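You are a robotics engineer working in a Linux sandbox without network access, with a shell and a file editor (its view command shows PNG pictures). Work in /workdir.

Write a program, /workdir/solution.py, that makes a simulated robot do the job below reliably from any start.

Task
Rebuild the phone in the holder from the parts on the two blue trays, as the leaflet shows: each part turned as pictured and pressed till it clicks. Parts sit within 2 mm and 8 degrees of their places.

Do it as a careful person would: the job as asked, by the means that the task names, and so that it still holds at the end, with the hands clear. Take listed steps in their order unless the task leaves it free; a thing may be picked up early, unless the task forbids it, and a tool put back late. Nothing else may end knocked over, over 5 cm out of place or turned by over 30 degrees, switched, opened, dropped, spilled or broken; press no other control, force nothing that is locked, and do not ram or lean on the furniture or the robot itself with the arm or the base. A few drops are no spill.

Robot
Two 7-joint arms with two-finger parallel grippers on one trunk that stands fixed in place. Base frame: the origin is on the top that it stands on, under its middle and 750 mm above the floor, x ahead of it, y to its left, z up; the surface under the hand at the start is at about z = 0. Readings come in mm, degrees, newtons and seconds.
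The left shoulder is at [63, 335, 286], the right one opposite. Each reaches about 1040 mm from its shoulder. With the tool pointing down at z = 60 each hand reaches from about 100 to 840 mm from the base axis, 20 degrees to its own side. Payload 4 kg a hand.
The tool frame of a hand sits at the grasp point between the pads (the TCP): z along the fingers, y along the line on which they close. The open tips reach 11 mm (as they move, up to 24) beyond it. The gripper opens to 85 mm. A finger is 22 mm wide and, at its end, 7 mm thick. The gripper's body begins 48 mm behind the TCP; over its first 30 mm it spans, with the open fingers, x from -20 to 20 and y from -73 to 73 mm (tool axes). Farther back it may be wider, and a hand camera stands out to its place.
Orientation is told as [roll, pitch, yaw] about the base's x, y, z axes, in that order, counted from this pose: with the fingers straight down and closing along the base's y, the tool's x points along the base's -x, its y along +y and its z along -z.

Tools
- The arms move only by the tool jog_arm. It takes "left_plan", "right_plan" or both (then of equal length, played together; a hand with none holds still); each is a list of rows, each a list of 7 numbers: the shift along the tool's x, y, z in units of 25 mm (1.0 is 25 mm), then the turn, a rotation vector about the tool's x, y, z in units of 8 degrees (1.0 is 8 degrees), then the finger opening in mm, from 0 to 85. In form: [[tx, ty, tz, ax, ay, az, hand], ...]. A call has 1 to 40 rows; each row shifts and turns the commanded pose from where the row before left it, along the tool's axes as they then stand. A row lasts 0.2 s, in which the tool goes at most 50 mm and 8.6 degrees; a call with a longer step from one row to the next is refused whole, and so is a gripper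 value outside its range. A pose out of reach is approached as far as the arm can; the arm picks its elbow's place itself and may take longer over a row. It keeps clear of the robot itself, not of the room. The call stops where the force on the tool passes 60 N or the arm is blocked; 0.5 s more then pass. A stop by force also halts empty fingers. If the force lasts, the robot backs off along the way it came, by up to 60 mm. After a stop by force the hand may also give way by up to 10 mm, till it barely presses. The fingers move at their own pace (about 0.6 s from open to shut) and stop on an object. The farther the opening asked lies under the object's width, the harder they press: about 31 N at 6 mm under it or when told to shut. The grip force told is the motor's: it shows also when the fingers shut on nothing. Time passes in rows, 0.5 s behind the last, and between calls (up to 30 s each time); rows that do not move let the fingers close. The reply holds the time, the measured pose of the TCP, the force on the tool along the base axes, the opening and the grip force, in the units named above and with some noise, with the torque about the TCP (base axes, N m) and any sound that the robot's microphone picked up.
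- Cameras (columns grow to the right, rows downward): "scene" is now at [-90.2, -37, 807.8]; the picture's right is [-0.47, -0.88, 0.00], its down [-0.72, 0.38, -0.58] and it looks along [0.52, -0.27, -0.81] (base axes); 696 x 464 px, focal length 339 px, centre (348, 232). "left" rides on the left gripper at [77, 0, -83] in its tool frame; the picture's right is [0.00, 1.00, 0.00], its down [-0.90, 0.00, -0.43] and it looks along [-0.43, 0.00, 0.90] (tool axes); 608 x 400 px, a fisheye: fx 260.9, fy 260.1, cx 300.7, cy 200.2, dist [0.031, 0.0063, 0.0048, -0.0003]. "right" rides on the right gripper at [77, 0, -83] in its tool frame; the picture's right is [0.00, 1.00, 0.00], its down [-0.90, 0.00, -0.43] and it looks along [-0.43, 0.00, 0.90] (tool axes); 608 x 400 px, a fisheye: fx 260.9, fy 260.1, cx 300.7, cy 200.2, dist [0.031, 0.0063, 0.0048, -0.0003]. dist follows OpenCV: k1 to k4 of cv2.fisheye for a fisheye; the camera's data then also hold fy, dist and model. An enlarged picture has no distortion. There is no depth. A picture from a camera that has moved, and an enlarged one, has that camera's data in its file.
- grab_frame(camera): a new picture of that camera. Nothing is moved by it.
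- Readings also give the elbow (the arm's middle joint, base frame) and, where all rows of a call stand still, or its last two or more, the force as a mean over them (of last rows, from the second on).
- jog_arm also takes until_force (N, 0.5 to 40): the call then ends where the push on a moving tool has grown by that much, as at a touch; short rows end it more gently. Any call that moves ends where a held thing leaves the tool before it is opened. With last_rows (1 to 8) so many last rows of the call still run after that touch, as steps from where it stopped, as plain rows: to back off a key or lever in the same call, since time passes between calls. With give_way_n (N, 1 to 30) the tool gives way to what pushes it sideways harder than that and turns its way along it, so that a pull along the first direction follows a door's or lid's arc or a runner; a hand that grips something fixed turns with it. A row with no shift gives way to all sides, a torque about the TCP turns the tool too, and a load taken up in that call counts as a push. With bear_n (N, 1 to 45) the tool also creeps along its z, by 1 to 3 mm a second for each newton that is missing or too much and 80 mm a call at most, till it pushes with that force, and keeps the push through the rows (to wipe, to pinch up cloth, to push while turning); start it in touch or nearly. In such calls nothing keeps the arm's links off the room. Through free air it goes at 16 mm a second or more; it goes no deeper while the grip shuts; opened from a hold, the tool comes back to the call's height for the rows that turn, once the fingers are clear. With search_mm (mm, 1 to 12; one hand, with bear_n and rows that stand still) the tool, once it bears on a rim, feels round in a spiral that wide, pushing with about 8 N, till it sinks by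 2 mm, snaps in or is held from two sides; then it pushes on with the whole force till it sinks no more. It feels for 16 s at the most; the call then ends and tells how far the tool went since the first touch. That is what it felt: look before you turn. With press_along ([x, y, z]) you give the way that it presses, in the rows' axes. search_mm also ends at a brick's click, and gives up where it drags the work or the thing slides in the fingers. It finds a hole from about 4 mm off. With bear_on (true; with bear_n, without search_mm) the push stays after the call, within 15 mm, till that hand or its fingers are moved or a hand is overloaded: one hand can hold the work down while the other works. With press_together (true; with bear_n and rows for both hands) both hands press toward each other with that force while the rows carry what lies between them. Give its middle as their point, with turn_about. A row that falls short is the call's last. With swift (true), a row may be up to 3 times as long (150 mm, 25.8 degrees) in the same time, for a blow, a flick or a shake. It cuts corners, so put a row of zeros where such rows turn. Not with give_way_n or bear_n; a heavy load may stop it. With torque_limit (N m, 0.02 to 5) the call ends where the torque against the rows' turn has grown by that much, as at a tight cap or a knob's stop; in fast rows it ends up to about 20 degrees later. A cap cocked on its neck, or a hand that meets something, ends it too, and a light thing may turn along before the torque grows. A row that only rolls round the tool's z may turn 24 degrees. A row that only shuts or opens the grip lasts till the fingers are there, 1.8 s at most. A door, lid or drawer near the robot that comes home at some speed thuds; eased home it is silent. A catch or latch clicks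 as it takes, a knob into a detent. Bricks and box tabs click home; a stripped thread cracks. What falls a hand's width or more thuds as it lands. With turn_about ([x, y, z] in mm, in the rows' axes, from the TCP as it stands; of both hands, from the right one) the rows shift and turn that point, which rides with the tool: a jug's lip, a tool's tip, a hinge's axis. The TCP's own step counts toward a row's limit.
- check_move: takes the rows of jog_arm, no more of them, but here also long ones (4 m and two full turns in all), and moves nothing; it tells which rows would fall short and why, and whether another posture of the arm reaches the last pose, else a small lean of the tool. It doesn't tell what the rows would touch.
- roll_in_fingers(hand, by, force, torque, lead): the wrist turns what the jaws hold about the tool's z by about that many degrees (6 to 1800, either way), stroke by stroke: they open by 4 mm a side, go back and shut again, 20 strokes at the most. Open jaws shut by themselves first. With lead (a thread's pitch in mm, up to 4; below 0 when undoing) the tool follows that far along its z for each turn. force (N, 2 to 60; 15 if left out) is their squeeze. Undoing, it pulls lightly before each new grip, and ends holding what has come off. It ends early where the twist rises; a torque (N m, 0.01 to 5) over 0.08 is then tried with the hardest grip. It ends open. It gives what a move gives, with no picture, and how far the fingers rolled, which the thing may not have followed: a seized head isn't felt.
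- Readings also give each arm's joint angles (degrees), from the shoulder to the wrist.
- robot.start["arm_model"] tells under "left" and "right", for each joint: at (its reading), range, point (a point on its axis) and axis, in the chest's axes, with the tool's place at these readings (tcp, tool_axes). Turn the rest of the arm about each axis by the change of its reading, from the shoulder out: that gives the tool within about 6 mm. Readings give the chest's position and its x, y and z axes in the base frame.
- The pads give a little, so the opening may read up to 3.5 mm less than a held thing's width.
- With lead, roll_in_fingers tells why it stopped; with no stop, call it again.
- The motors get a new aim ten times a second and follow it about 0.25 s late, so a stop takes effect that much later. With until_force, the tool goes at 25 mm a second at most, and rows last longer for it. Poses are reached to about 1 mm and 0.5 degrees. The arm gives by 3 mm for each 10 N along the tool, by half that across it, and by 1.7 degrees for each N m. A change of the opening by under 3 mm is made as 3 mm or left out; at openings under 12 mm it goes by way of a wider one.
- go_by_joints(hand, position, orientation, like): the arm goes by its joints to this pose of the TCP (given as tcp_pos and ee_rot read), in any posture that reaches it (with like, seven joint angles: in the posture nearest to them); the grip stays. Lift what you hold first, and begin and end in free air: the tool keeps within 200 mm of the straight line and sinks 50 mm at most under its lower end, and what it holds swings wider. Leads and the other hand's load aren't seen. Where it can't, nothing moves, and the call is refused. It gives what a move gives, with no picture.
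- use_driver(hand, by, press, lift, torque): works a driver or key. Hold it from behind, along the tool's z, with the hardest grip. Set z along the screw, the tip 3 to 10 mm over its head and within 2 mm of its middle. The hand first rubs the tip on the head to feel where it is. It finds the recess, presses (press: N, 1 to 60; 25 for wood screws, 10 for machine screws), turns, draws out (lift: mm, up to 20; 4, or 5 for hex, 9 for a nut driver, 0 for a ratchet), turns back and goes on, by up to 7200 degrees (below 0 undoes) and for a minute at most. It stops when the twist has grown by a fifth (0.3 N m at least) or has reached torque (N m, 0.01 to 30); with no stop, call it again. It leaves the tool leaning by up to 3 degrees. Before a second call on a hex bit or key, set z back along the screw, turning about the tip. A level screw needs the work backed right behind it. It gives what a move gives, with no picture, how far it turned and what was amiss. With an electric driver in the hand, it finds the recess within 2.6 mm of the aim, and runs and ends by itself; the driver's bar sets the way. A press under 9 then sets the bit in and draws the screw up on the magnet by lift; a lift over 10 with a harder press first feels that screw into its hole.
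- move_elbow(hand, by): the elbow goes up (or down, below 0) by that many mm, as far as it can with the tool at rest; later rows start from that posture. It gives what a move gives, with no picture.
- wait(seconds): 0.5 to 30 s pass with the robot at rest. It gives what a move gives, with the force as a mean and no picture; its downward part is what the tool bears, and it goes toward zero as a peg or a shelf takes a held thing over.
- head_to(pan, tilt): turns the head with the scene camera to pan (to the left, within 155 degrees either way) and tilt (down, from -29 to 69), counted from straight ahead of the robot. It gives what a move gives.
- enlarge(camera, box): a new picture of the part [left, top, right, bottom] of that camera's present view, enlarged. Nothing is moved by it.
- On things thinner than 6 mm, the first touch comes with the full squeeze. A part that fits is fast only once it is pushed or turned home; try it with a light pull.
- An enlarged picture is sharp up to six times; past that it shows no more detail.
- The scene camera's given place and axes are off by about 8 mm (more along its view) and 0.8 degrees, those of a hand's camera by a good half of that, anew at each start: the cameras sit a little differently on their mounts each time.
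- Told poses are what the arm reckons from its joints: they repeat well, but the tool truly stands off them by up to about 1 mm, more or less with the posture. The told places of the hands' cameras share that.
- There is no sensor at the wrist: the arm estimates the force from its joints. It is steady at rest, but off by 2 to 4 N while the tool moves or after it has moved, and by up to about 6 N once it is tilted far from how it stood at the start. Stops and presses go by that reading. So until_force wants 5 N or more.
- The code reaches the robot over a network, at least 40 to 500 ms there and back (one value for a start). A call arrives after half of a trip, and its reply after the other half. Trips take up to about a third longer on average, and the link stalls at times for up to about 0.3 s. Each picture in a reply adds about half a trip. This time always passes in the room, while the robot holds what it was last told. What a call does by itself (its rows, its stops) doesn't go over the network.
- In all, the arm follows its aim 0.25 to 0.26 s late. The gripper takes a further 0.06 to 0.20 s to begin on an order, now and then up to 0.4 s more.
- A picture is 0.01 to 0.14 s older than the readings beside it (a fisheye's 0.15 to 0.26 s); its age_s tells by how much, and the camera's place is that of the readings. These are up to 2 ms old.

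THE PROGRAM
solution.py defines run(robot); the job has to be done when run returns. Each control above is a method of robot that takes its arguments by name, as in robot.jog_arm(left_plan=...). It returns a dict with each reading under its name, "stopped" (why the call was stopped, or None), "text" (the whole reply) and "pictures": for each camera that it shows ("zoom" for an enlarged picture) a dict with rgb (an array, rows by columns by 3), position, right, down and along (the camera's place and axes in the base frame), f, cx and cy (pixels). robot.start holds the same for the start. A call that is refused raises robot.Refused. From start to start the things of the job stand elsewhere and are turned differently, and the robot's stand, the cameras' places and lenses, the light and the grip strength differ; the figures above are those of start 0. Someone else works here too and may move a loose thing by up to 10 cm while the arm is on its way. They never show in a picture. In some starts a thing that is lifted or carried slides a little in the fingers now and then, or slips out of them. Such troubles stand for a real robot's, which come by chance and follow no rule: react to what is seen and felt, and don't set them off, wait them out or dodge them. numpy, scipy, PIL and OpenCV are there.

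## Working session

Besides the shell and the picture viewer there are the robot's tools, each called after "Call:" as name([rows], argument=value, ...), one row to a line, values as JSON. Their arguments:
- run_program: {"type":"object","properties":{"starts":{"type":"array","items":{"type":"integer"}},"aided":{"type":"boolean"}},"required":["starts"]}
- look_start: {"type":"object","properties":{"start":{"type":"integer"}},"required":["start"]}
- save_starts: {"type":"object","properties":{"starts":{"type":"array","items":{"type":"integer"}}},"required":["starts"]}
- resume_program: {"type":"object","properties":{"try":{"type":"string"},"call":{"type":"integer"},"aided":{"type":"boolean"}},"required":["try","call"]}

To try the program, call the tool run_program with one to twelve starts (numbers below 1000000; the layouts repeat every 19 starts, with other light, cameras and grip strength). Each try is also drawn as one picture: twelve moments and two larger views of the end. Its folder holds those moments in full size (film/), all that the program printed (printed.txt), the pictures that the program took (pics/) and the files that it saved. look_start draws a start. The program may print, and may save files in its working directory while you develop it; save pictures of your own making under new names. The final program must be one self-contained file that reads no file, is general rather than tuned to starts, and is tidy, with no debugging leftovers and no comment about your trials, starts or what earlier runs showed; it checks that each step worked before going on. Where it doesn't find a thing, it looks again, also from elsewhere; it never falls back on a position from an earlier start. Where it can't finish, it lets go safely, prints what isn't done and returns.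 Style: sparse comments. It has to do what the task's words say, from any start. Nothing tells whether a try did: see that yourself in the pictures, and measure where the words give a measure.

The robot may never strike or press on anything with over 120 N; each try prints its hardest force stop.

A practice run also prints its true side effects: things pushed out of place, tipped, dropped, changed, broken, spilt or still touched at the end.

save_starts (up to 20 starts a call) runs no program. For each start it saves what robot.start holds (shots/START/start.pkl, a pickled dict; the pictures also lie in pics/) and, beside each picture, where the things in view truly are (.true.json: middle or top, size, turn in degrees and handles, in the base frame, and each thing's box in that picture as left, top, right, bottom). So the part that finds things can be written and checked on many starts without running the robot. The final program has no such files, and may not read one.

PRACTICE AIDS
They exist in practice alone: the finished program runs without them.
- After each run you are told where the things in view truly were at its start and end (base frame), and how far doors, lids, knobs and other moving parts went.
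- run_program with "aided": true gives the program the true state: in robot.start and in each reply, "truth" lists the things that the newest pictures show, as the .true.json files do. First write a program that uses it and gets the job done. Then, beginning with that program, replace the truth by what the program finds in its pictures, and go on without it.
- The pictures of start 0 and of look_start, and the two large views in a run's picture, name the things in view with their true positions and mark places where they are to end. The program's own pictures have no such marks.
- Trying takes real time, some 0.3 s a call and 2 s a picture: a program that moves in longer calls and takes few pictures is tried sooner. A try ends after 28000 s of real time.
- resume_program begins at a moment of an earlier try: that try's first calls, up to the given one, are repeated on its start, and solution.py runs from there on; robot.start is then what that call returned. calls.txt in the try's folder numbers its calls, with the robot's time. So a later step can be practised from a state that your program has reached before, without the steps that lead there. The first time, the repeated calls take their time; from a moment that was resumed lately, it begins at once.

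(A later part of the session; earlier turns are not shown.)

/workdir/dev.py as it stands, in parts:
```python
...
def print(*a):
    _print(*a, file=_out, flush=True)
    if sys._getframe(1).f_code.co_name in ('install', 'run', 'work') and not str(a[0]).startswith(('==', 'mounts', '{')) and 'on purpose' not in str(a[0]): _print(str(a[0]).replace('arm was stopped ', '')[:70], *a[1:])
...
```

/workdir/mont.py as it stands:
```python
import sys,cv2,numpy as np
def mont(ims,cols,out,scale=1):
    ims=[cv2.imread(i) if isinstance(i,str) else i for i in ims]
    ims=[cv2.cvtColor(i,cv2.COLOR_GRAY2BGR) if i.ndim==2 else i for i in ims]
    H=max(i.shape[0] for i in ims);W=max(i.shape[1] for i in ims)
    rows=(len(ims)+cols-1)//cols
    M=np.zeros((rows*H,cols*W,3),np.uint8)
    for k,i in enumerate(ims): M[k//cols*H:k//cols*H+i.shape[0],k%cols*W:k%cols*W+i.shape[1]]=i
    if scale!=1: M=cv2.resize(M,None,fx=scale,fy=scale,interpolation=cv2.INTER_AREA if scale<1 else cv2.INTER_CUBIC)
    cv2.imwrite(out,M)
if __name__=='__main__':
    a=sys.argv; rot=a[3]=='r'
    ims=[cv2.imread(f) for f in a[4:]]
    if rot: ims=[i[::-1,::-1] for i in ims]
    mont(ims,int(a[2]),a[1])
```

Call:
run_program(starts=[5701,5705,5706,5708,5711,5715,5717,5716,5710,5703,5718,5709])

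```text
start 5701: the program ran to its end; ended at 748 s after 417 calls; force stops 0; side effects: none; picture: runs/056_start5701/film.png
truly, at the start (base frame, mm): rear camera middle [364.0, 342.0, 16.0], turned -96.0 degrees; earpiece middle [357.0, 281.0, 15.0], turned -96.0 degrees; front camera middle [351.0, 221.0, 16.0], turned -96.0 degrees; main board middle [235.0, -56.0, 15.0], turned -102.0 degrees; shield can middle [308.0, 349.0, 14.0], turned -96.0 degrees; charging board middle [300.0, 287.0, 16.0], turned -96.0 degrees; loudspeaker middle [295.0, 227.0, 16.0], turned -96.0 degrees; sim reader middle [253.0, 355.0, 15.0], turned -96.0 degrees; vibration motor middle [246.0, 293.0, 15.0], turned -96.0 degrees; slim battery middle [225.0, -132.0, 16.0], turned -102.0 degrees; flex strip middle [137.0, -113.0, 15.0], turned -102.0 degrees; board cover middle [153.0, -38.0, 15.0], turned -102.0 degrees; port bracket middle [239.0, 233.0, 15.0], turned -96.0 degrees; teal back cover middle [165.0, -202.0, 16.0], turned -102.0 degrees; phone leaflet middle [554.0, 46.0, 133.0], turned -80.0 degrees; yellow buffer middle [386.0, 500.0, 12.0], turned -90.0 degrees
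truly, at the end (base frame, mm): rear camera middle [351.0, 114.0, 20.0], turned -90.0 degrees; earpiece middle [351.0, 94.0, 19.0], turned -90.0 degrees; front camera middle [351.0, 81.0, 20.0], turned -90.0 degrees; main board middle [326.0, 100.0, 19.0], turned -90.0 degrees; shield can middle [331.0, 110.0, 21.0], turned -89.0 degrees; charging board middle [246.0, 110.0, 20.0], turned -89.0 degrees; loudspeaker middle [248.0, 84.0, 20.0], turned -90.0 degrees; sim reader middle [295.0, 122.0, 19.0], turned -90.0 degrees; vibration motor middle [267.0, 122.0, 19.0], turned -90.0 degrees; slim battery middle [283.0, 94.0, 20.0], turned -90.0 degrees; board cover middle [326.0, 100.0, 22.0], turned -90.0 degrees; port bracket middle [250.0, 110.0, 22.0], turned -91.0 degrees; teal back cover middle [298.0, 100.0, 22.0], turned -90.0 degrees; press leaflet middle [556.0, 730.0, 133.0], turned -90.0 degrees; yellow buffer middle [386.0, 500.0, 12.0], turned -90.0 degrees; phone leaflet middle [554.0, 46.0, 133.0], turned -80.0 degrees
main board: stopped in row 5 (left hand): the held thing left the tool; the commanded pose is now the measured one; trying again
The phone is rebuilt.

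start 5705: the program ran to its end; ended at 611 s after 372 calls; force stops 0; side effects: none; picture: runs/056_start5705/film.png
truly, at the start (base frame, mm): rear camera middle [336.0, 276.0, 16.0], turned -109.0 degrees; earpiece middle [315.0, 217.0, 15.0], turned -109.0 degrees; front camera middle [296.0, 161.0, 16.0], turned -109.0 degrees; main board middle [328.0, -80.0, 15.0], turned -89.0 degrees; shield can middle [283.0, 295.0, 14.0], turned -109.0 degrees; charging board middle [261.0, 237.0, 16.0], turned -109.0 degrees; loudspeaker middle [243.0, 179.0, 16.0], turned -109.0 degrees; sim reader middle [230.0, 313.0, 15.0], turned -109.0 degrees; vibration motor middle [210.0, 254.0, 15.0], turned -109.0 degrees; slim battery middle [335.0, -157.0, 16.0], turned -89.0 degrees; flex strip middle [245.0, -158.0, 15.0], turned -89.0 degrees; board cover middle [244.0, -81.0, 15.0], turned -89.0 degrees; port bracket middle [190.0, 198.0, 15.0], turned -109.0 degrees; teal back cover middle [291.0, -239.0, 16.0], turned -89.0 degrees; thumb nut middle [386.0, 396.0, 14.0], turned -90.0 degrees; phone leaflet middle [561.0, 50.0, 133.0], turned -94.0 degrees
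truly, at the end (base frame, mm): rear camera middle [351.0, 63.0, 20.0], turned -90.0 degrees; earpiece middle [351.0, 44.0, 19.0], turned -90.0 degrees; front camera middle [351.0, 31.0, 20.0], turned -90.0 degrees; main board middle [326.0, 50.0, 19.0], turned -90.0 degrees; shield can middle [332.0, 60.0, 21.0], turned -91.0 degrees; charging board middle [246.0, 60.0, 20.0], turned -89.0 degrees; loudspeaker middle [248.0, 34.0, 20.0], turned -89.0 degrees; sim reader middle [295.0, 72.0, 19.0], turned -90.0 degrees; vibration motor middle [267.0, 71.0, 19.0], turned -90.0 degrees; slim battery middle [283.0, 44.0, 20.0], turned -90.0 degrees; board cover middle [326.0, 50.0, 22.0], turned -90.0 degrees; port bracket middle [250.0, 60.0, 22.0], turned -90.0 degrees; teal back cover middle [298.0, 50.0, 22.0], turned -90.0 degrees; press leaflet middle [557.0, 680.0, 133.0], turned -90.0 degrees; yellow buffer middle [386.0, 450.0, 12.0], turned -90.0 degrees; thumb nut middle [386.0, 396.0, 14.0], turned -90.0 degrees
The phone is rebuilt.

start 5706: the program ran to its end; ended at 681 s after 381 calls; force stops 0; side effects: none; picture: runs/056_start5706/film.png
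truly, at the start (base frame, mm): rear camera middle [244.0, 213.0, 16.0], turned -65.0 degrees; earpiece middle [270.0, 157.0, 15.0], turned -65.0 degrees; front camera middle [296.0, 103.0, 16.0], turned -65.0 degrees; main board middle [341.0, -180.0, 15.0], turned -95.0 degrees; shield can middle [193.0, 189.0, 14.0], turned -65.0 degrees; charging board middle [218.0, 132.0, 16.0], turned -65.0 degrees; loudspeaker middle [246.0, 79.0, 16.0], turned -65.0 degrees; sim reader middle [143.0, 165.0, 15.0], turned -65.0 degrees; vibration motor middle [169.0, 109.0, 15.0], turned -65.0 degrees; slim battery middle [341.0, -257.0, 16.0], turned -95.0 degrees; flex strip middle [251.0, -250.0, 15.0], turned -95.0 degrees; board cover middle [257.0, -173.0, 15.0], turned -95.0 degrees; port bracket middle [195.0, 55.0, 15.0], turned -65.0 degrees; teal back cover middle [290.0, -334.0, 16.0], turned -95.0 degrees; phone leaflet middle [551.0, -1.0, 133.0], turned -91.0 degrees; thumb nut middle [386.0, 296.0, 14.0], turned -90.0 degrees
truly, at the end (base frame, mm): rear camera middle [351.0, -36.0, 20.0], turned -90.0 degrees; earpiece middle [351.0, -56.0, 19.0], turned -90.0 degrees; front camera middle [351.0, -69.0, 20.0], turned -89.0 degrees; main board middle [327.0, -50.0, 19.0], turned -90.0 degrees; shield can middle [332.0, -40.0, 21.0], turned -92.0 degrees; charging board middle [246.0, -40.0, 20.0], turned -91.0 degrees; loudspeaker middle [248.0, -66.0, 20.0], turned -90.0 degrees; sim reader middle [296.0, -28.0, 19.0], turned -90.0 degrees; vibration motor middle [267.0, -28.0, 19.0], turned -92.0 degrees; slim battery middle [284.0, -56.0, 20.0], turned -90.0 degrees; flex strip middle [283.0, -46.0, 21.0], turned -90.0 degrees; board cover middle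 [327.0, -50.0, 22.0], turned -90.0 degrees; port bracket middle [251.0, -40.0, 22.0], turned -90.0 degrees; teal back cover middle [298.0, -50.0, 22.0], turned -90.0 degrees; press leaflet middle [556.0, 580.0, 133.0], turned -90.0 degrees; yellow buffer middle [386.0, 350.0, 12.0], turned -90.0 degrees
The phone is rebuilt.

start 5708: the program ran to its end; ended at 702 s after 386 calls; force stops 0; side effects: none; picture: runs/056_start5708/film.png
truly, at the start (base frame, mm): rear camera middle [339.0, 272.0, 16.0], turned -97.0 degrees; earpiece middle [332.0, 211.0, 15.0], turned -97.0 degrees; front camera middle [324.0, 151.0, 16.0], turned -97.0 degrees; main board middle [290.0, -107.0, 15.0], turned -95.0 degrees; shield can middle [284.0, 279.0, 14.0], turned -97.0 degrees; charging board middle [274.0, 218.0, 16.0], turned -97.0 degrees; loudspeaker middle [269.0, 158.0, 16.0], turned -97.0 degrees; sim reader middle [228.0, 286.0, 15.0], turned -97.0 degrees; vibration motor middle [220.0, 225.0, 15.0], turned -97.0 degrees; slim battery middle [290.0, -184.0, 16.0], turned -95.0 degrees; flex strip middle [200.0, -177.0, 15.0], turned -95.0 degrees; board cover middle [207.0, -100.0, 15.0], turned -95.0 degrees; port bracket middle [213.0, 165.0, 15.0], turned -97.0 degrees; teal back cover middle [240.0, -261.0, 16.0], turned -95.0 degrees; thumb nut middle [386.0, 396.0, 14.0], turned -90.0 degrees; thumb nut middle [329.0, 396.0, 14.0], turned -90.0 degrees
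truly, at the end (base frame, mm): rear camera middle [351.0, 64.0, 20.0], turned -90.0 degrees; earpiece middle [351.0, 44.0, 19.0], turned -90.0 degrees; front camera middle [351.0, 31.0, 20.0], turned -90.0 degrees; main board middle [326.0, 50.0, 19.0], turned -90.0 degrees; shield can middle [331.0, 60.0, 21.0], turned -90.0 degrees; charging board middle [246.0, 60.0, 20.0], turned -89.0 degrees; loudspeaker middle [248.0, 34.0, 20.0], turned -90.0 degrees; sim reader middle [295.0, 72.0, 19.0], turned -90.0 degrees; vibration motor middle [267.0, 72.0, 19.0], turned -89.0 degrees; slim battery middle [283.0, 44.0, 20.0], turned -90.0 degrees; flex strip middle [283.0, 54.0, 21.0], turned -90.0 degrees; board cover middle [326.0, 50.0, 22.0], turned -90.0 degrees; port bracket middle [250.0, 60.0, 22.0], turned -90.0 degrees; teal back cover middle [298.0, 50.0, 22.0], turned -90.0 degrees; press leaflet middle [556.0, 680.0, 133.0], turned -90.0 degrees; yellow buffer middle [386.0, 450.0, 12.0], turned -90.0 degrees
The phone is rebuilt.

start 5711: the program ran to its end; ended at 664 s after 401 calls; force stops 0; side effects: none; picture: runs/056_start5711/film.png
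truly, at the start (base frame, mm): rear camera middle [345.0, 220.0, 16.0], turned -84.0 degrees; earpiece middle [352.0, 158.0, 15.0], turned -84.0 degrees; front camera middle [358.0, 98.0, 16.0], turned -84.0 degrees; main board middle [287.0, -196.0, 15.0], turned -93.0 degrees; shield can middle [289.0, 214.0, 14.0], turned -84.0 degrees; charging board middle [294.0, 152.0, 16.0], turned -84.0 degrees; loudspeaker middle [302.0, 92.0, 16.0], turned -84.0 degrees; sim reader middle [234.0, 208.0, 15.0], turned -84.0 degrees; vibration motor middle [240.0, 146.0, 15.0], turned -84.0 degrees; slim battery middle [289.0, -273.0, 16.0], turned -93.0 degrees; flex strip middle [199.0, -268.0, 15.0], turned -93.0 degrees; board cover middle [203.0, -191.0, 15.0], turned -93.0 degrees; port bracket middle [247.0, 86.0, 15.0], turned -84.0 degrees; teal back cover middle [241.0, -352.0, 16.0], turned -93.0 degrees; phone leaflet middle [548.0, -155.0, 133.0], turned -85.0 degrees; small blue kitting tray middle [294.0, 152.0, 8.0], turned -84.0 degrees
truly, at the end (base frame, mm): rear camera middle [351.0, -36.0, 20.0], turned -90.0 degrees; earpiece middle [351.0, -56.0, 19.0], turned -90.0 degrees; front camera middle [351.0, -69.0, 20.0], turned -90.0 degrees; main board middle [327.0, -50.0, 19.0], turned -90.0 degrees; shield can middle [332.0, -40.0, 21.0], turned -89.0 degrees; charging board middle [246.0, -40.0, 20.0], turned -90.0 degrees; loudspeaker middle [248.0, -66.0, 20.0], turned -90.0 degrees; sim reader middle [296.0, -28.0, 19.0], turned -90.0 degrees; vibration motor middle [267.0, -28.0, 19.0], turned -91.0 degrees; slim battery middle [284.0, -56.0, 20.0], turned -90.0 degrees; flex strip middle [283.0, -46.0, 21.0], turned -90.0 degrees; board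 cover middle [327.0, -50.0, 22.0], turned -90.0 degrees; port bracket middle [251.0, -40.0, 22.0], turned -90.0 degrees; teal back cover middle [298.0, -50.0, 22.0], turned -90.0 degrees; press leaflet middle [556.0, 580.0, 133.0], turned -90.0 degrees; phone leaflet middle [548.0, -155.0, 133.0], turned -85.0 degrees
board cover: the fingers missed the board cover; trying again
The phone is rebuilt.

start 5715: the program ran to its end; ended at 769 s after 388 calls; force stops 0; side effects: none; picture: runs/056_start5715/film.png
truly, at the start (base frame, mm): rear camera middle [321.0, -107.0, 16.0], turned -79.0 degrees; earpiece middle [333.0, -168.0, 15.0], turned -79.0 degrees; front camera middle [345.0, -227.0, 16.0], turned -79.0 degrees; main board middle [248.0, -455.0, 15.0], turned -65.0 degrees; shield can middle [266.0, -117.0, 14.0], turned -79.0 degrees; charging board middle [277.0, -179.0, 16.0], turned -79.0 degrees; loudspeaker middle [290.0, -237.0, 16.0], turned -79.0 degrees; sim reader middle [212.0, -128.0, 15.0], turned -79.0 degrees; vibration motor middle [223.0, -189.0, 15.0], turned -79.0 degrees; slim battery middle [286.0, -523.0, 16.0], turned -65.0 degrees; flex strip middle [205.0, -561.0, 15.0], turned -65.0 degrees; board cover middle [172.0, -491.0, 15.0], turned -65.0 degrees; port bracket middle [235.0, -248.0, 15.0], turned -79.0 degrees; teal back cover middle [281.0, -615.0, 16.0], turned -65.0 degrees; phone leaflet middle [567.0, -264.0, 133.0], turned -84.0 degrees; thumb nut middle [387.0, -4.0, 14.0], turned -90.0 degrees
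truly, at the end (base frame, mm): rear camera middle [351.0, -336.0, 20.0], turned -90.0 degrees; earpiece middle [351.0, -356.0, 19.0], turned -90.0 degrees; front camera middle [351.0, -369.0, 20.0], turned -89.0 degrees; main board middle [327.0, -350.0, 19.0], turned -90.0 degrees; shield can middle [332.0, -340.0, 21.0], turned -90.0 degrees; charging board middle [246.0, -340.0, 20.0], turned -90.0 degrees; loudspeaker middle [248.0, -366.0, 20.0], turned -90.0 degrees; sim reader middle [296.0, -328.0, 19.0], turned -90.0 degrees; vibration motor middle [267.0, -328.0, 19.0], turned -92.0 degrees; slim battery middle [284.0, -356.0, 20.0], turned -90.0 degrees; flex strip middle [283.0, -346.0, 21.0], turned -91.0 degrees; board cover middle [327.0, -350.0, 22.0], turned -90.0 degrees; port bracket middle [251.0, -340.0, 22.0], turned -90.0 degrees; teal back cover middle [298.0, -350.0, 22.0], turned -90.0 degrees; press leaflet middle [557.0, 280.0, 133.0], turned -90.0 degrees; yellow buffer middle [386.0, 50.0, 12.0], turned -90.0 degrees
The phone is rebuilt.

start 5717: the program ran to its end; ended at 577 s after 375 calls; force stops 0; side effects: none; picture: runs/056_start5717/film.png
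truly, at the start (base frame, mm): rear camera middle [350.0, 205.0, 16.0], turned -84.0 degrees; earpiece middle [356.0, 143.0, 15.0], turned -84.0 degrees; front camera middle [362.0, 84.0, 16.0], turned -84.0 degrees; main board middle [288.0, -169.0, 15.0], turned -81.0 degrees; shield can middle [294.0, 199.0, 14.0], turned -84.0 degrees; charging board middle [299.0, 137.0, 16.0], turned -84.0 degrees; loudspeaker middle [307.0, 78.0, 16.0], turned -84.0 degrees; sim reader middle [238.0, 193.0, 15.0], turned -84.0 degrees; vibration motor middle [245.0, 131.0, 15.0], turned -84.0 degrees; slim battery middle [305.0, -244.0, 16.0], turned -81.0 degrees; flex strip middle [216.0, -258.0, 15.0], turned -81.0 degrees; board cover middle [205.0, -182.0, 15.0], turned -81.0 degrees; port bracket middle [251.0, 72.0, 15.0], turned -84.0 degrees; teal back cover middle [274.0, -331.0, 16.0], turned -81.0 degrees; phone leaflet middle [560.0, -121.0, 133.0], turned -79.0 degrees; small blue kitting tray middle [298.0, 137.0, 8.0], turned -84.0 degrees
truly, at the end (base frame, mm): rear camera middle [351.0, -36.0, 20.0], turned -90.0 degrees; earpiece middle [351.0, -56.0, 19.0], turned -91.0 degrees; front camera middle [351.0, -69.0, 20.0], turned -90.0 degrees; main board middle [327.0, -50.0, 19.0], turned -90.0 degrees; shield can middle [332.0, -40.0, 21.0], turned -90.0 degrees; charging board middle [246.0, -40.0, 20.0], turned -90.0 degrees; loudspeaker middle [248.0, -66.0, 20.0], turned -91.0 degrees; sim reader middle [296.0, -28.0, 19.0], turned -90.0 degrees; vibration motor middle [267.0, -28.0, 19.0], turned -89.0 degrees; slim battery middle [284.0, -56.0, 20.0], turned -90.0 degrees; flex strip middle [283.0, -46.0, 21.0], turned -89.0 degrees; board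 cover middle [327.0, -50.0, 22.0], turned -90.0 degrees; port bracket middle [251.0, -40.0, 22.0], turned -90.0 degrees; teal back cover middle [298.0, -50.0, 22.0], turned -90.0 degrees; press leaflet middle [556.0, 580.0, 133.0], turned -90.0 degrees; phone leaflet middle [560.0, -121.0, 133.0], turned -79.0 degrees
The phone is rebuilt.

start 5716: the program ran to its end; ended at 748 s after 432 calls; force stops 0; side effects: none; picture: runs/056_start5716/film.png
truly, at the start (base frame, mm): rear camera middle [275.0, -60.0, 16.0], turned -88.0 degrees; earpiece middle [278.0, -122.0, 15.0], turned -88.0 degrees; front camera middle [280.0, -182.0, 16.0], turned -88.0 degrees; main board middle [235.0, -490.0, 15.0], turned -104.0 degrees; shield can middle [219.0, -62.0, 14.0], turned -88.0 degrees; charging board middle [220.0, -124.0, 16.0], turned -88.0 degrees; loudspeaker middle [224.0, -184.0, 16.0], turned -88.0 degrees; sim reader middle [164.0, -64.0, 15.0], turned -88.0 degrees; vibration motor middle [166.0, -126.0, 15.0], turned -88.0 degrees; slim battery middle [223.0, -566.0, 16.0], turned -104.0 degrees; flex strip middle [135.0, -545.0, 15.0], turned -104.0 degrees; board cover middle [154.0, -470.0, 15.0], turned -104.0 degrees; port bracket middle [168.0, -186.0, 15.0], turned -88.0 degrees; teal back cover middle [161.0, -634.0, 16.0], turned -104.0 degrees; thumb nut middle [336.0, 46.0, 14.0], turned -90.0 degrees; large blue kitting tray middle [175.0, -557.0, 9.0], turned -104.0 degrees
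truly, at the end (base frame, mm): rear camera middle [301.0, -286.0, 20.0], turned -90.0 degrees; earpiece middle [301.0, -306.0, 19.0], turned -90.0 degrees; front camera middle [301.0, -319.0, 20.0], turned -89.0 degrees; main board middle [277.0, -300.0, 19.0], turned -90.0 degrees; shield can middle [282.0, -290.0, 21.0], turned -90.0 degrees; charging board middle [196.0, -290.0, 20.0], turned -89.0 degrees; loudspeaker middle [198.0, -316.0, 20.0], turned -90.0 degrees; teal back cover middle [248.0, -300.0, 22.0], turned -90.0 degrees; press leaflet middle [507.0, 330.0, 133.0], turned -90.0 degrees; phone leaflet middle [505.0, -401.0, 133.0], turned -99.0 degrees; yellow buffer middle [336.0, 100.0, 12.0], turned -90.0 degrees; thumb nut middle [336.0, 46.0, 14.0], turned -90.0 degrees
The phone is rebuilt.

start 5710: the program ran to its end; ended at 810 s after 381 calls; force stops 0; side effects: none; picture: runs/056_start5710/film.png
truly, at the start (base frame, mm): rear camera middle [254.0, -113.0, 16.0], turned -96.0 degrees; earpiece middle [248.0, -174.0, 15.0], turned -96.0 degrees; front camera middle [242.0, -234.0, 16.0], turned -96.0 degrees; main board middle [239.0, -518.0, 15.0], turned -89.0 degrees; shield can middle [199.0, -107.0, 14.0], turned -96.0 degrees; charging board middle [191.0, -169.0, 16.0], turned -96.0 degrees; loudspeaker middle [187.0, -228.0, 16.0], turned -96.0 degrees; sim reader middle [143.0, -102.0, 15.0], turned -96.0 degrees; vibration motor middle [137.0, -163.0, 15.0], turned -96.0 degrees; slim battery middle [246.0, -595.0, 16.0], turned -89.0 degrees; flex strip middle [156.0, -597.0, 15.0], turned -89.0 degrees; board cover middle [155.0, -520.0, 15.0], turned -89.0 degrees; port bracket middle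 [131.0, -223.0, 15.0], turned -96.0 degrees; teal back cover middle [204.0, -677.0, 16.0], turned -89.0 degrees; phone leaflet middle [548.0, -417.0, 133.0], turned -96.0 degrees; thumb nut middle [386.0, -4.0, 14.0], turned -90.0 degrees
truly, at the end (base frame, mm): rear camera middle [351.0, -336.0, 20.0], turned -90.0 degrees; earpiece middle [351.0, -356.0, 19.0], turned -90.0 degrees; front camera middle [351.0, -370.0, 20.0], turned -90.0 degrees; main board middle [326.0, -350.0, 19.0], turned -90.0 degrees; shield can middle [331.0, -340.0, 21.0], turned -89.0 degrees; charging board middle [246.0, -340.0, 20.0], turned -90.0 degrees; loudspeaker middle [248.0, -366.0, 20.0], turned -90.0 degrees; sim reader middle [295.0, -328.0, 19.0], turned -90.0 degrees; slim battery middle [283.0, -356.0, 20.0], turned -90.0 degrees; board cover middle [326.0, -350.0, 22.0], turned -90.0 degrees; teal back cover middle [298.0, -350.0, 22.0], turned -90.0 degrees; press leaflet middle [557.0, 280.0, 133.0], turned -90.0 degrees; yellow buffer middle [386.0, 50.0, 12.0], turned -90.0 degrees; phone leaflet middle [548.0, -417.0, 133.0], turned -96.0 degrees; thumb nut middle [386.0, -4.0, 14.0], turned -90.0 degrees; yellow buffer middle [329.0, 50.0, 12.0], turned -90.0 degrees
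The phone is rebuilt.

start 5703: the program ran to its end; ended at 706 s after 375 calls; force stops 0; side effects: none; picture: runs/056_start5703/film.png
truly, at the start (base frame, mm): rear camera middle [360.0, -105.0, 16.0], turned -101.0 degrees; earpiece middle [349.0, -166.0, 15.0], turned -101.0 degrees; front camera middle [338.0, -225.0, 16.0], turned -101.0 degrees; main board middle [246.0, -501.0, 15.0], turned -60.0 degrees; shield can middle [305.0, -95.0, 14.0], turned -101.0 degrees; charging board middle [292.0, -155.0, 16.0], turned -101.0 degrees; loudspeaker middle [283.0, -215.0, 16.0], turned -101.0 degrees; sim reader middle [250.0, -85.0, 15.0], turned -101.0 degrees; vibration motor middle [239.0, -145.0, 15.0], turned -101.0 degrees; slim battery middle [289.0, -565.0, 16.0], turned -60.0 degrees; flex strip middle [212.0, -610.0, 15.0], turned -60.0 degrees; board cover middle [173.0, -543.0, 15.0], turned -60.0 degrees; port bracket middle [228.0, -204.0, 15.0], turned -101.0 degrees; teal back cover middle [292.0, -657.0, 16.0], turned -60.0 degrees; thumb nut middle [386.0, -4.0, 14.0], turned -90.0 degrees; thumb nut middle [329.0, -4.0, 14.0], turned -90.0 degrees
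truly, at the end (base frame, mm): rear camera middle [351.0, -337.0, 20.0], turned -90.0 degrees; earpiece middle [351.0, -356.0, 19.0], turned -90.0 degrees; front camera middle [351.0, -369.0, 20.0], turned -90.0 degrees; main board middle [326.0, -350.0, 19.0], turned -90.0 degrees; shield can middle [331.0, -340.0, 21.0], turned -90.0 degrees; charging board middle [246.0, -340.0, 20.0], turned -90.0 degrees; loudspeaker middle [248.0, -366.0, 20.0], turned -90.0 degrees; sim reader middle [295.0, -328.0, 19.0], turned -90.0 degrees; vibration motor middle [267.0, -328.0, 19.0], turned -90.0 degrees; slim battery middle [283.0, -356.0, 20.0], turned -90.0 degrees; port bracket middle [250.0, -340.0, 22.0], turned -89.0 degrees; teal back cover middle [298.0, -350.0, 22.0], turned -90.0 degrees; press leaflet middle [557.0, 280.0, 133.0], turned -90.0 degrees; yellow buffer middle [386.0, 50.0, 12.0], turned -90.0 degrees; phone leaflet middle [542.0, -397.0, 133.0], turned -84.0 degrees; thumb nut middle [386.0, -4.0, 14.0], turned -90.0 degrees
The phone is rebuilt.

start 5718: the program ran to its end; ended at 606 s after 377 calls; force stops 0; side effects: none; picture: runs/056_start5718/film.png
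truly, at the start (base frame, mm): rear camera middle [260.0, 121.0, 16.0], turned -82.0 degrees; earpiece middle [268.0, 60.0, 15.0], turned -82.0 degrees; front camera middle [276.0, 0.0, 16.0], turned -82.0 degrees; main board middle [357.0, -239.0, 15.0], turned -86.0 degrees; shield can middle [204.0, 114.0, 14.0], turned -82.0 degrees; charging board middle [211.0, 52.0, 16.0], turned -82.0 degrees; loudspeaker middle [221.0, -7.0, 16.0], turned -82.0 degrees; sim reader middle [149.0, 106.0, 15.0], turned -82.0 degrees; vibration motor middle [157.0, 45.0, 15.0], turned -82.0 degrees; slim battery middle [368.0, -316.0, 16.0], turned -86.0 degrees; flex strip middle [278.0, -321.0, 15.0], turned -86.0 degrees; board cover middle [273.0, -245.0, 15.0], turned -86.0 degrees; port bracket middle [165.0, -15.0, 15.0], turned -82.0 degrees; teal back cover middle [329.0, -399.0, 16.0], turned -86.0 degrees; phone leaflet middle [576.0, -142.0, 133.0], turned -97.0 degrees; large blue kitting tray middle [320.0, -322.0, 9.0], turned -86.0 degrees
truly, at the end (base frame, mm): rear camera middle [351.0, -86.0, 20.0], turned -90.0 degrees; earpiece middle [351.0, -106.0, 19.0], turned -90.0 degrees; front camera middle [351.0, -119.0, 20.0], turned -90.0 degrees; main board middle [327.0, -100.0, 19.0], turned -90.0 degrees; slim battery middle [284.0, -106.0, 20.0], turned -90.0 degrees; flex strip middle [283.0, -96.0, 21.0], turned -90.0 degrees; board cover middle [327.0, -100.0, 22.0], turned -90.0 degrees; teal back cover middle [298.0, -100.0, 22.0], turned -90.0 degrees; press leaflet middle [556.0, 530.0, 133.0], turned -90.0 degrees; yellow buffer middle [386.0, 300.0, 12.0], turned -90.0 degrees; thumb nut middle [386.0, 246.0, 14.0], turned -90.0 degrees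; yellow buffer middle [329.0, 300.0, 12.0], turned -90.0 degrees; blue pressure plate middle [308.0, 410.0, 14.0], turned -88.0 degrees; phone leaflet middle [576.0, -142.0, 133.0], turned -97.0 degrees; large blue kitting tray middle [320.0, -322.0, 9.0], turned -86.0 degrees; thumb nut middle [329.0, 246.0, 14.0], turned -90.0 degrees
The phone is rebuilt.

start 5709: the program ran to its end; ended at 601 s after 384 calls; force stops 0; side effects: none; picture: runs/056_start5709/film.png
truly, at the start (base frame, mm): rear camera middle [243.0, 171.0, 16.0], turned -75.0 degrees; earpiece middle [259.0, 111.0, 15.0], turned -75.0 degrees; front camera middle [274.0, 53.0, 16.0], turned -75.0 degrees; main board middle [304.0, -229.0, 15.0], turned -105.0 degrees; shield can middle [189.0, 157.0, 14.0], turned -75.0 degrees; charging board middle [203.0, 96.0, 16.0], turned -75.0 degrees; loudspeaker middle [220.0, 39.0, 16.0], turned -75.0 degrees; sim reader middle [135.0, 142.0, 15.0], turned -75.0 degrees; vibration motor middle [151.0, 83.0, 15.0], turned -75.0 degrees; slim battery middle [290.0, -305.0, 16.0], turned -105.0 degrees; flex strip middle [203.0, -282.0, 15.0], turned -105.0 degrees; board cover middle [223.0, -207.0, 15.0], turned -105.0 degrees; port bracket middle [166.0, 24.0, 15.0], turned -75.0 degrees; teal back cover middle [227.0, -372.0, 16.0], turned -105.0 degrees; phone leaflet middle [550.0, 42.0, 133.0], turned -98.0 degrees; large blue kitting tray middle [243.0, -295.0, 9.0], turned -105.0 degrees
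truly, at the end (base frame, mm): rear camera middle [351.0, -36.0, 20.0], turned -90.0 degrees; earpiece middle [351.0, -56.0, 19.0], turned -90.0 degrees; front camera middle [351.0, -69.0, 20.0], turned -89.0 degrees; main board middle [326.0, -50.0, 19.0], turned -90.0 degrees; shield can middle [332.0, -40.0, 21.0], turned -89.0 degrees; charging board middle [246.0, -40.0, 20.0], turned -91.0 degrees; loudspeaker middle [248.0, -66.0, 20.0], turned -89.0 degrees; sim reader middle [295.0, -28.0, 19.0], turned -90.0 degrees; vibration motor middle [267.0, -29.0, 19.0], turned -90.0 degrees; slim battery middle [283.0, -56.0, 20.0], turned -90.0 degrees; flex strip middle [283.0, -46.0, 21.0], turned -90.0 degrees; board cover middle [326.0, -50.0, 22.0], turned -90.0 degrees; port bracket middle [250.0, -40.0, 22.0], turned -89.0 degrees; teal back cover middle [298.0, -50.0, 22.0], turned -90.0 degrees; press leaflet middle [557.0, 580.0, 133.0], turned -90.0 degrees; yellow buffer middle [386.0, 350.0, 12.0], turned -90.0 degrees
The phone is rebuilt.
```

```bash
cd /workdir; python - <<'P'
import glob,cv2,numpy as np
from mont import mont
ims=[]
for s in (5701,5705,5716,5710,5703,5718):
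    fs=sorted(glob.glob(f'runs/056_start{s}/pics/*_zoom.png'))
    print(s,len(fs))
    for f in (fs[-16],fs[-11],fs[-6]):
        im=cv2.imread(f)[::-1,::-1]
        im=(255*(cv2.resize(im,(320,320),interpolation=cv2.INTER_AREA)/255.)**.7).astype(np.uint8).copy()
        cv2.putText(im,f'{s} {f[-12:-9]}',(4,14),0,.5,(0,255,255),1,cv2.LINE_AA); ims.append(im)
mont(ims,6,'tmp/a.png')
for d in sorted(glob.glob('runs/05[46]_*')): print(d[5:], len(glob.glob(d+'/pics/*_zoom.png')), end='; ')
P
```

```text
5701 80
5705 75
5716 78
5710 75
5703 75
5718 75
054_start3800 75; 054_start3802 75; 054_start3803 75; 054_start3804 75; 054_start3807 75; 054_start3809 75; 054_start3810 75; 054_start3812 75; 054_start3813 75; 054_start3814 75; 054_start3816 75; 054_start3818 78; 056_start5701 80; 056_start5703 75; 056_start5705 75; 056_start5706 75; 056_start5708 78; 056_start5709 75; 056_start5710 75; 056_start5711 77; 056_start5715 75; 056_start5716 78; 056_start5717 75; 056_start5718 75; 
```

View /workdir/tmp/a.png

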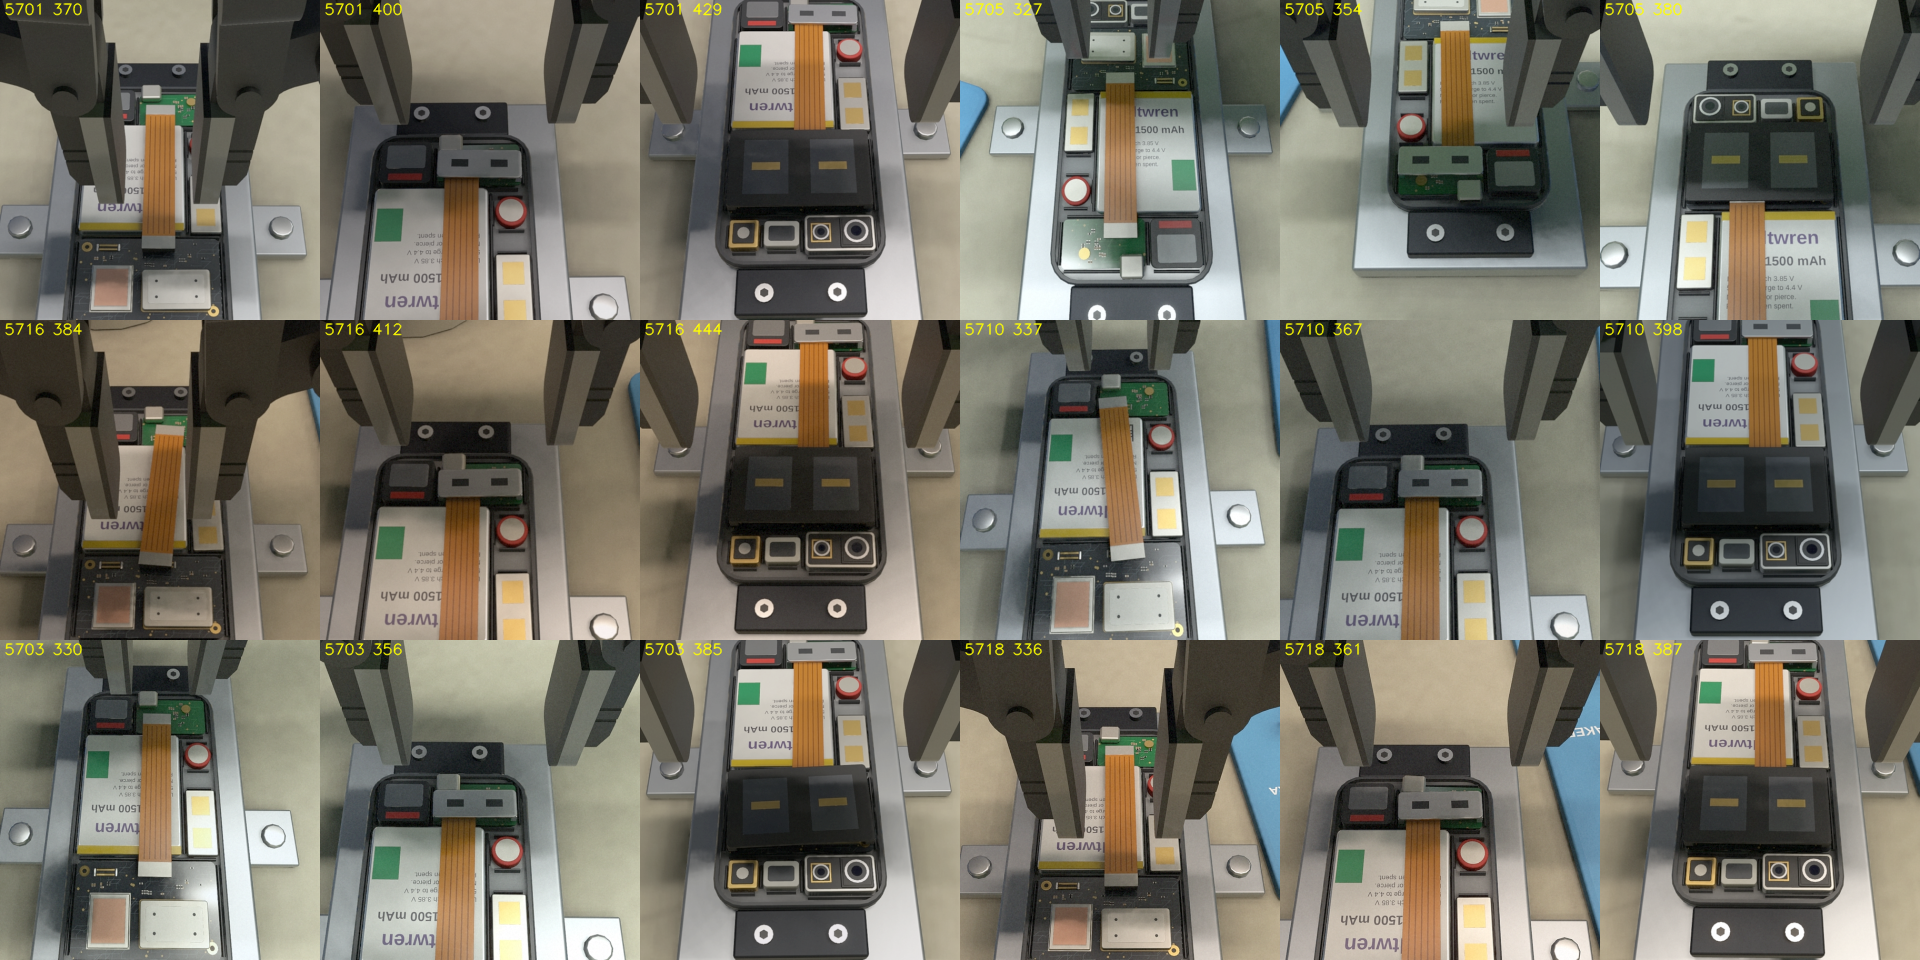

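```bash
cd /workdir && python - <<'P'
import glob,cv2,numpy as np
from mont import mont
rows=[]
for r in ('054_start3818','056_start5708','056_start5716','056_start5711','056_start5701'):
    fs=sorted(glob.glob(f'runs/{r}/pics/*_zoom.png'))
    ims=[]
    for k,f in enumerate(fs):
        im=cv2.imread(f)[::-1,::-1]
        im=(255*(cv2.resize(im,(70,70),interpolation=cv2.INTER_AREA)/255.)**.7).astype(np.uint8).copy()
        cv2.putText(im,f'{k}',(2,10),0,.35,(0,255,255),1,cv2.LINE_AA); ims.append(im)
    rows+=ims+[np.zeros((70,70,3),np.uint8)]*(81-len(ims))
mont(rows,27,'tmp/a.png')
P
```

```text
(no output)
```

View /workdir/tmp/a.png

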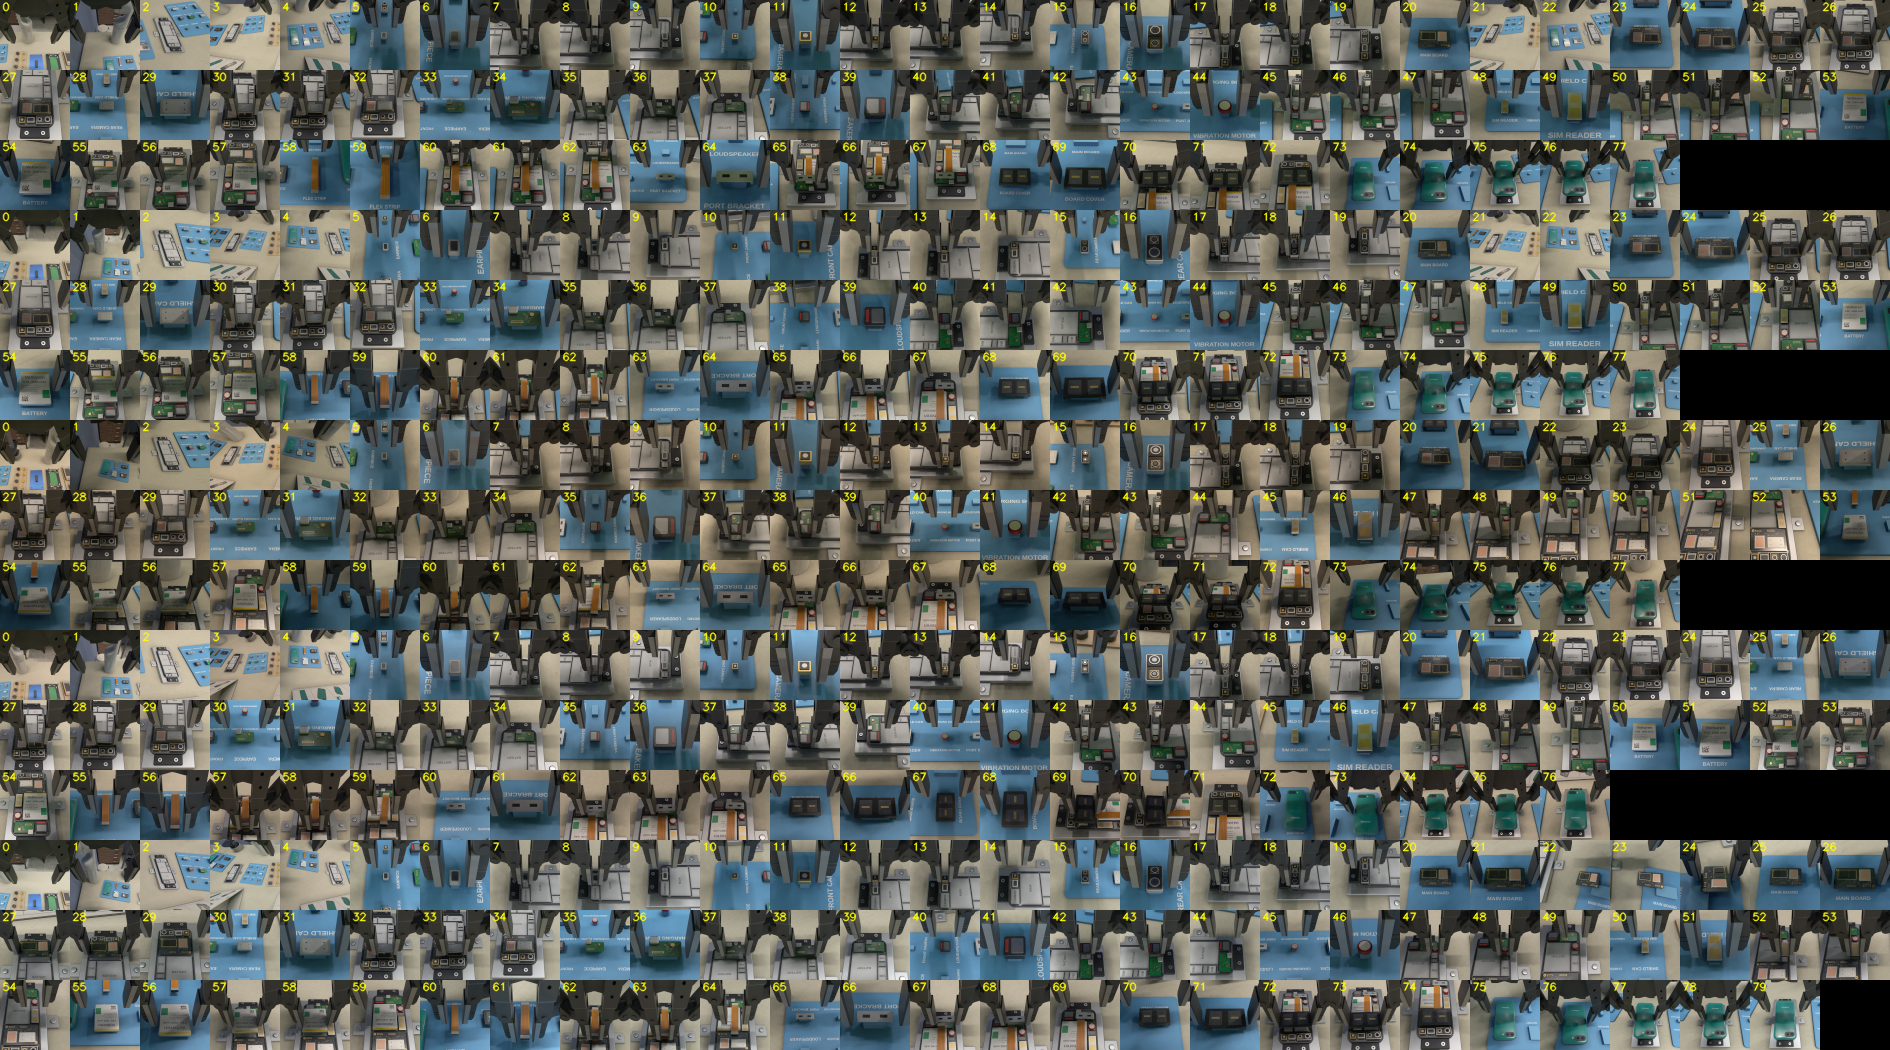

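```bash
cd /workdir && cmp solution.py runs/056_start5701/solution.py && cmp solution.py runs/054_start3802/solution.py && echo "identical to the tested file" && grep -c -E "open\(|pickle|truth|STATE|SPIN" solution.py; grep -n "print(" solution.py
```

```text
identical to the tested file
0
1180:                print(f"{trouble}; looking again from elsewhere")
1636:                print(f"{part.name}: {trouble}; trying again")
1665:        print(f"Stopped: {trouble}. Not fitted: {', '.join(part.name for part in bench.todo)}.")
1668:        print("The phone is rebuilt.")
```

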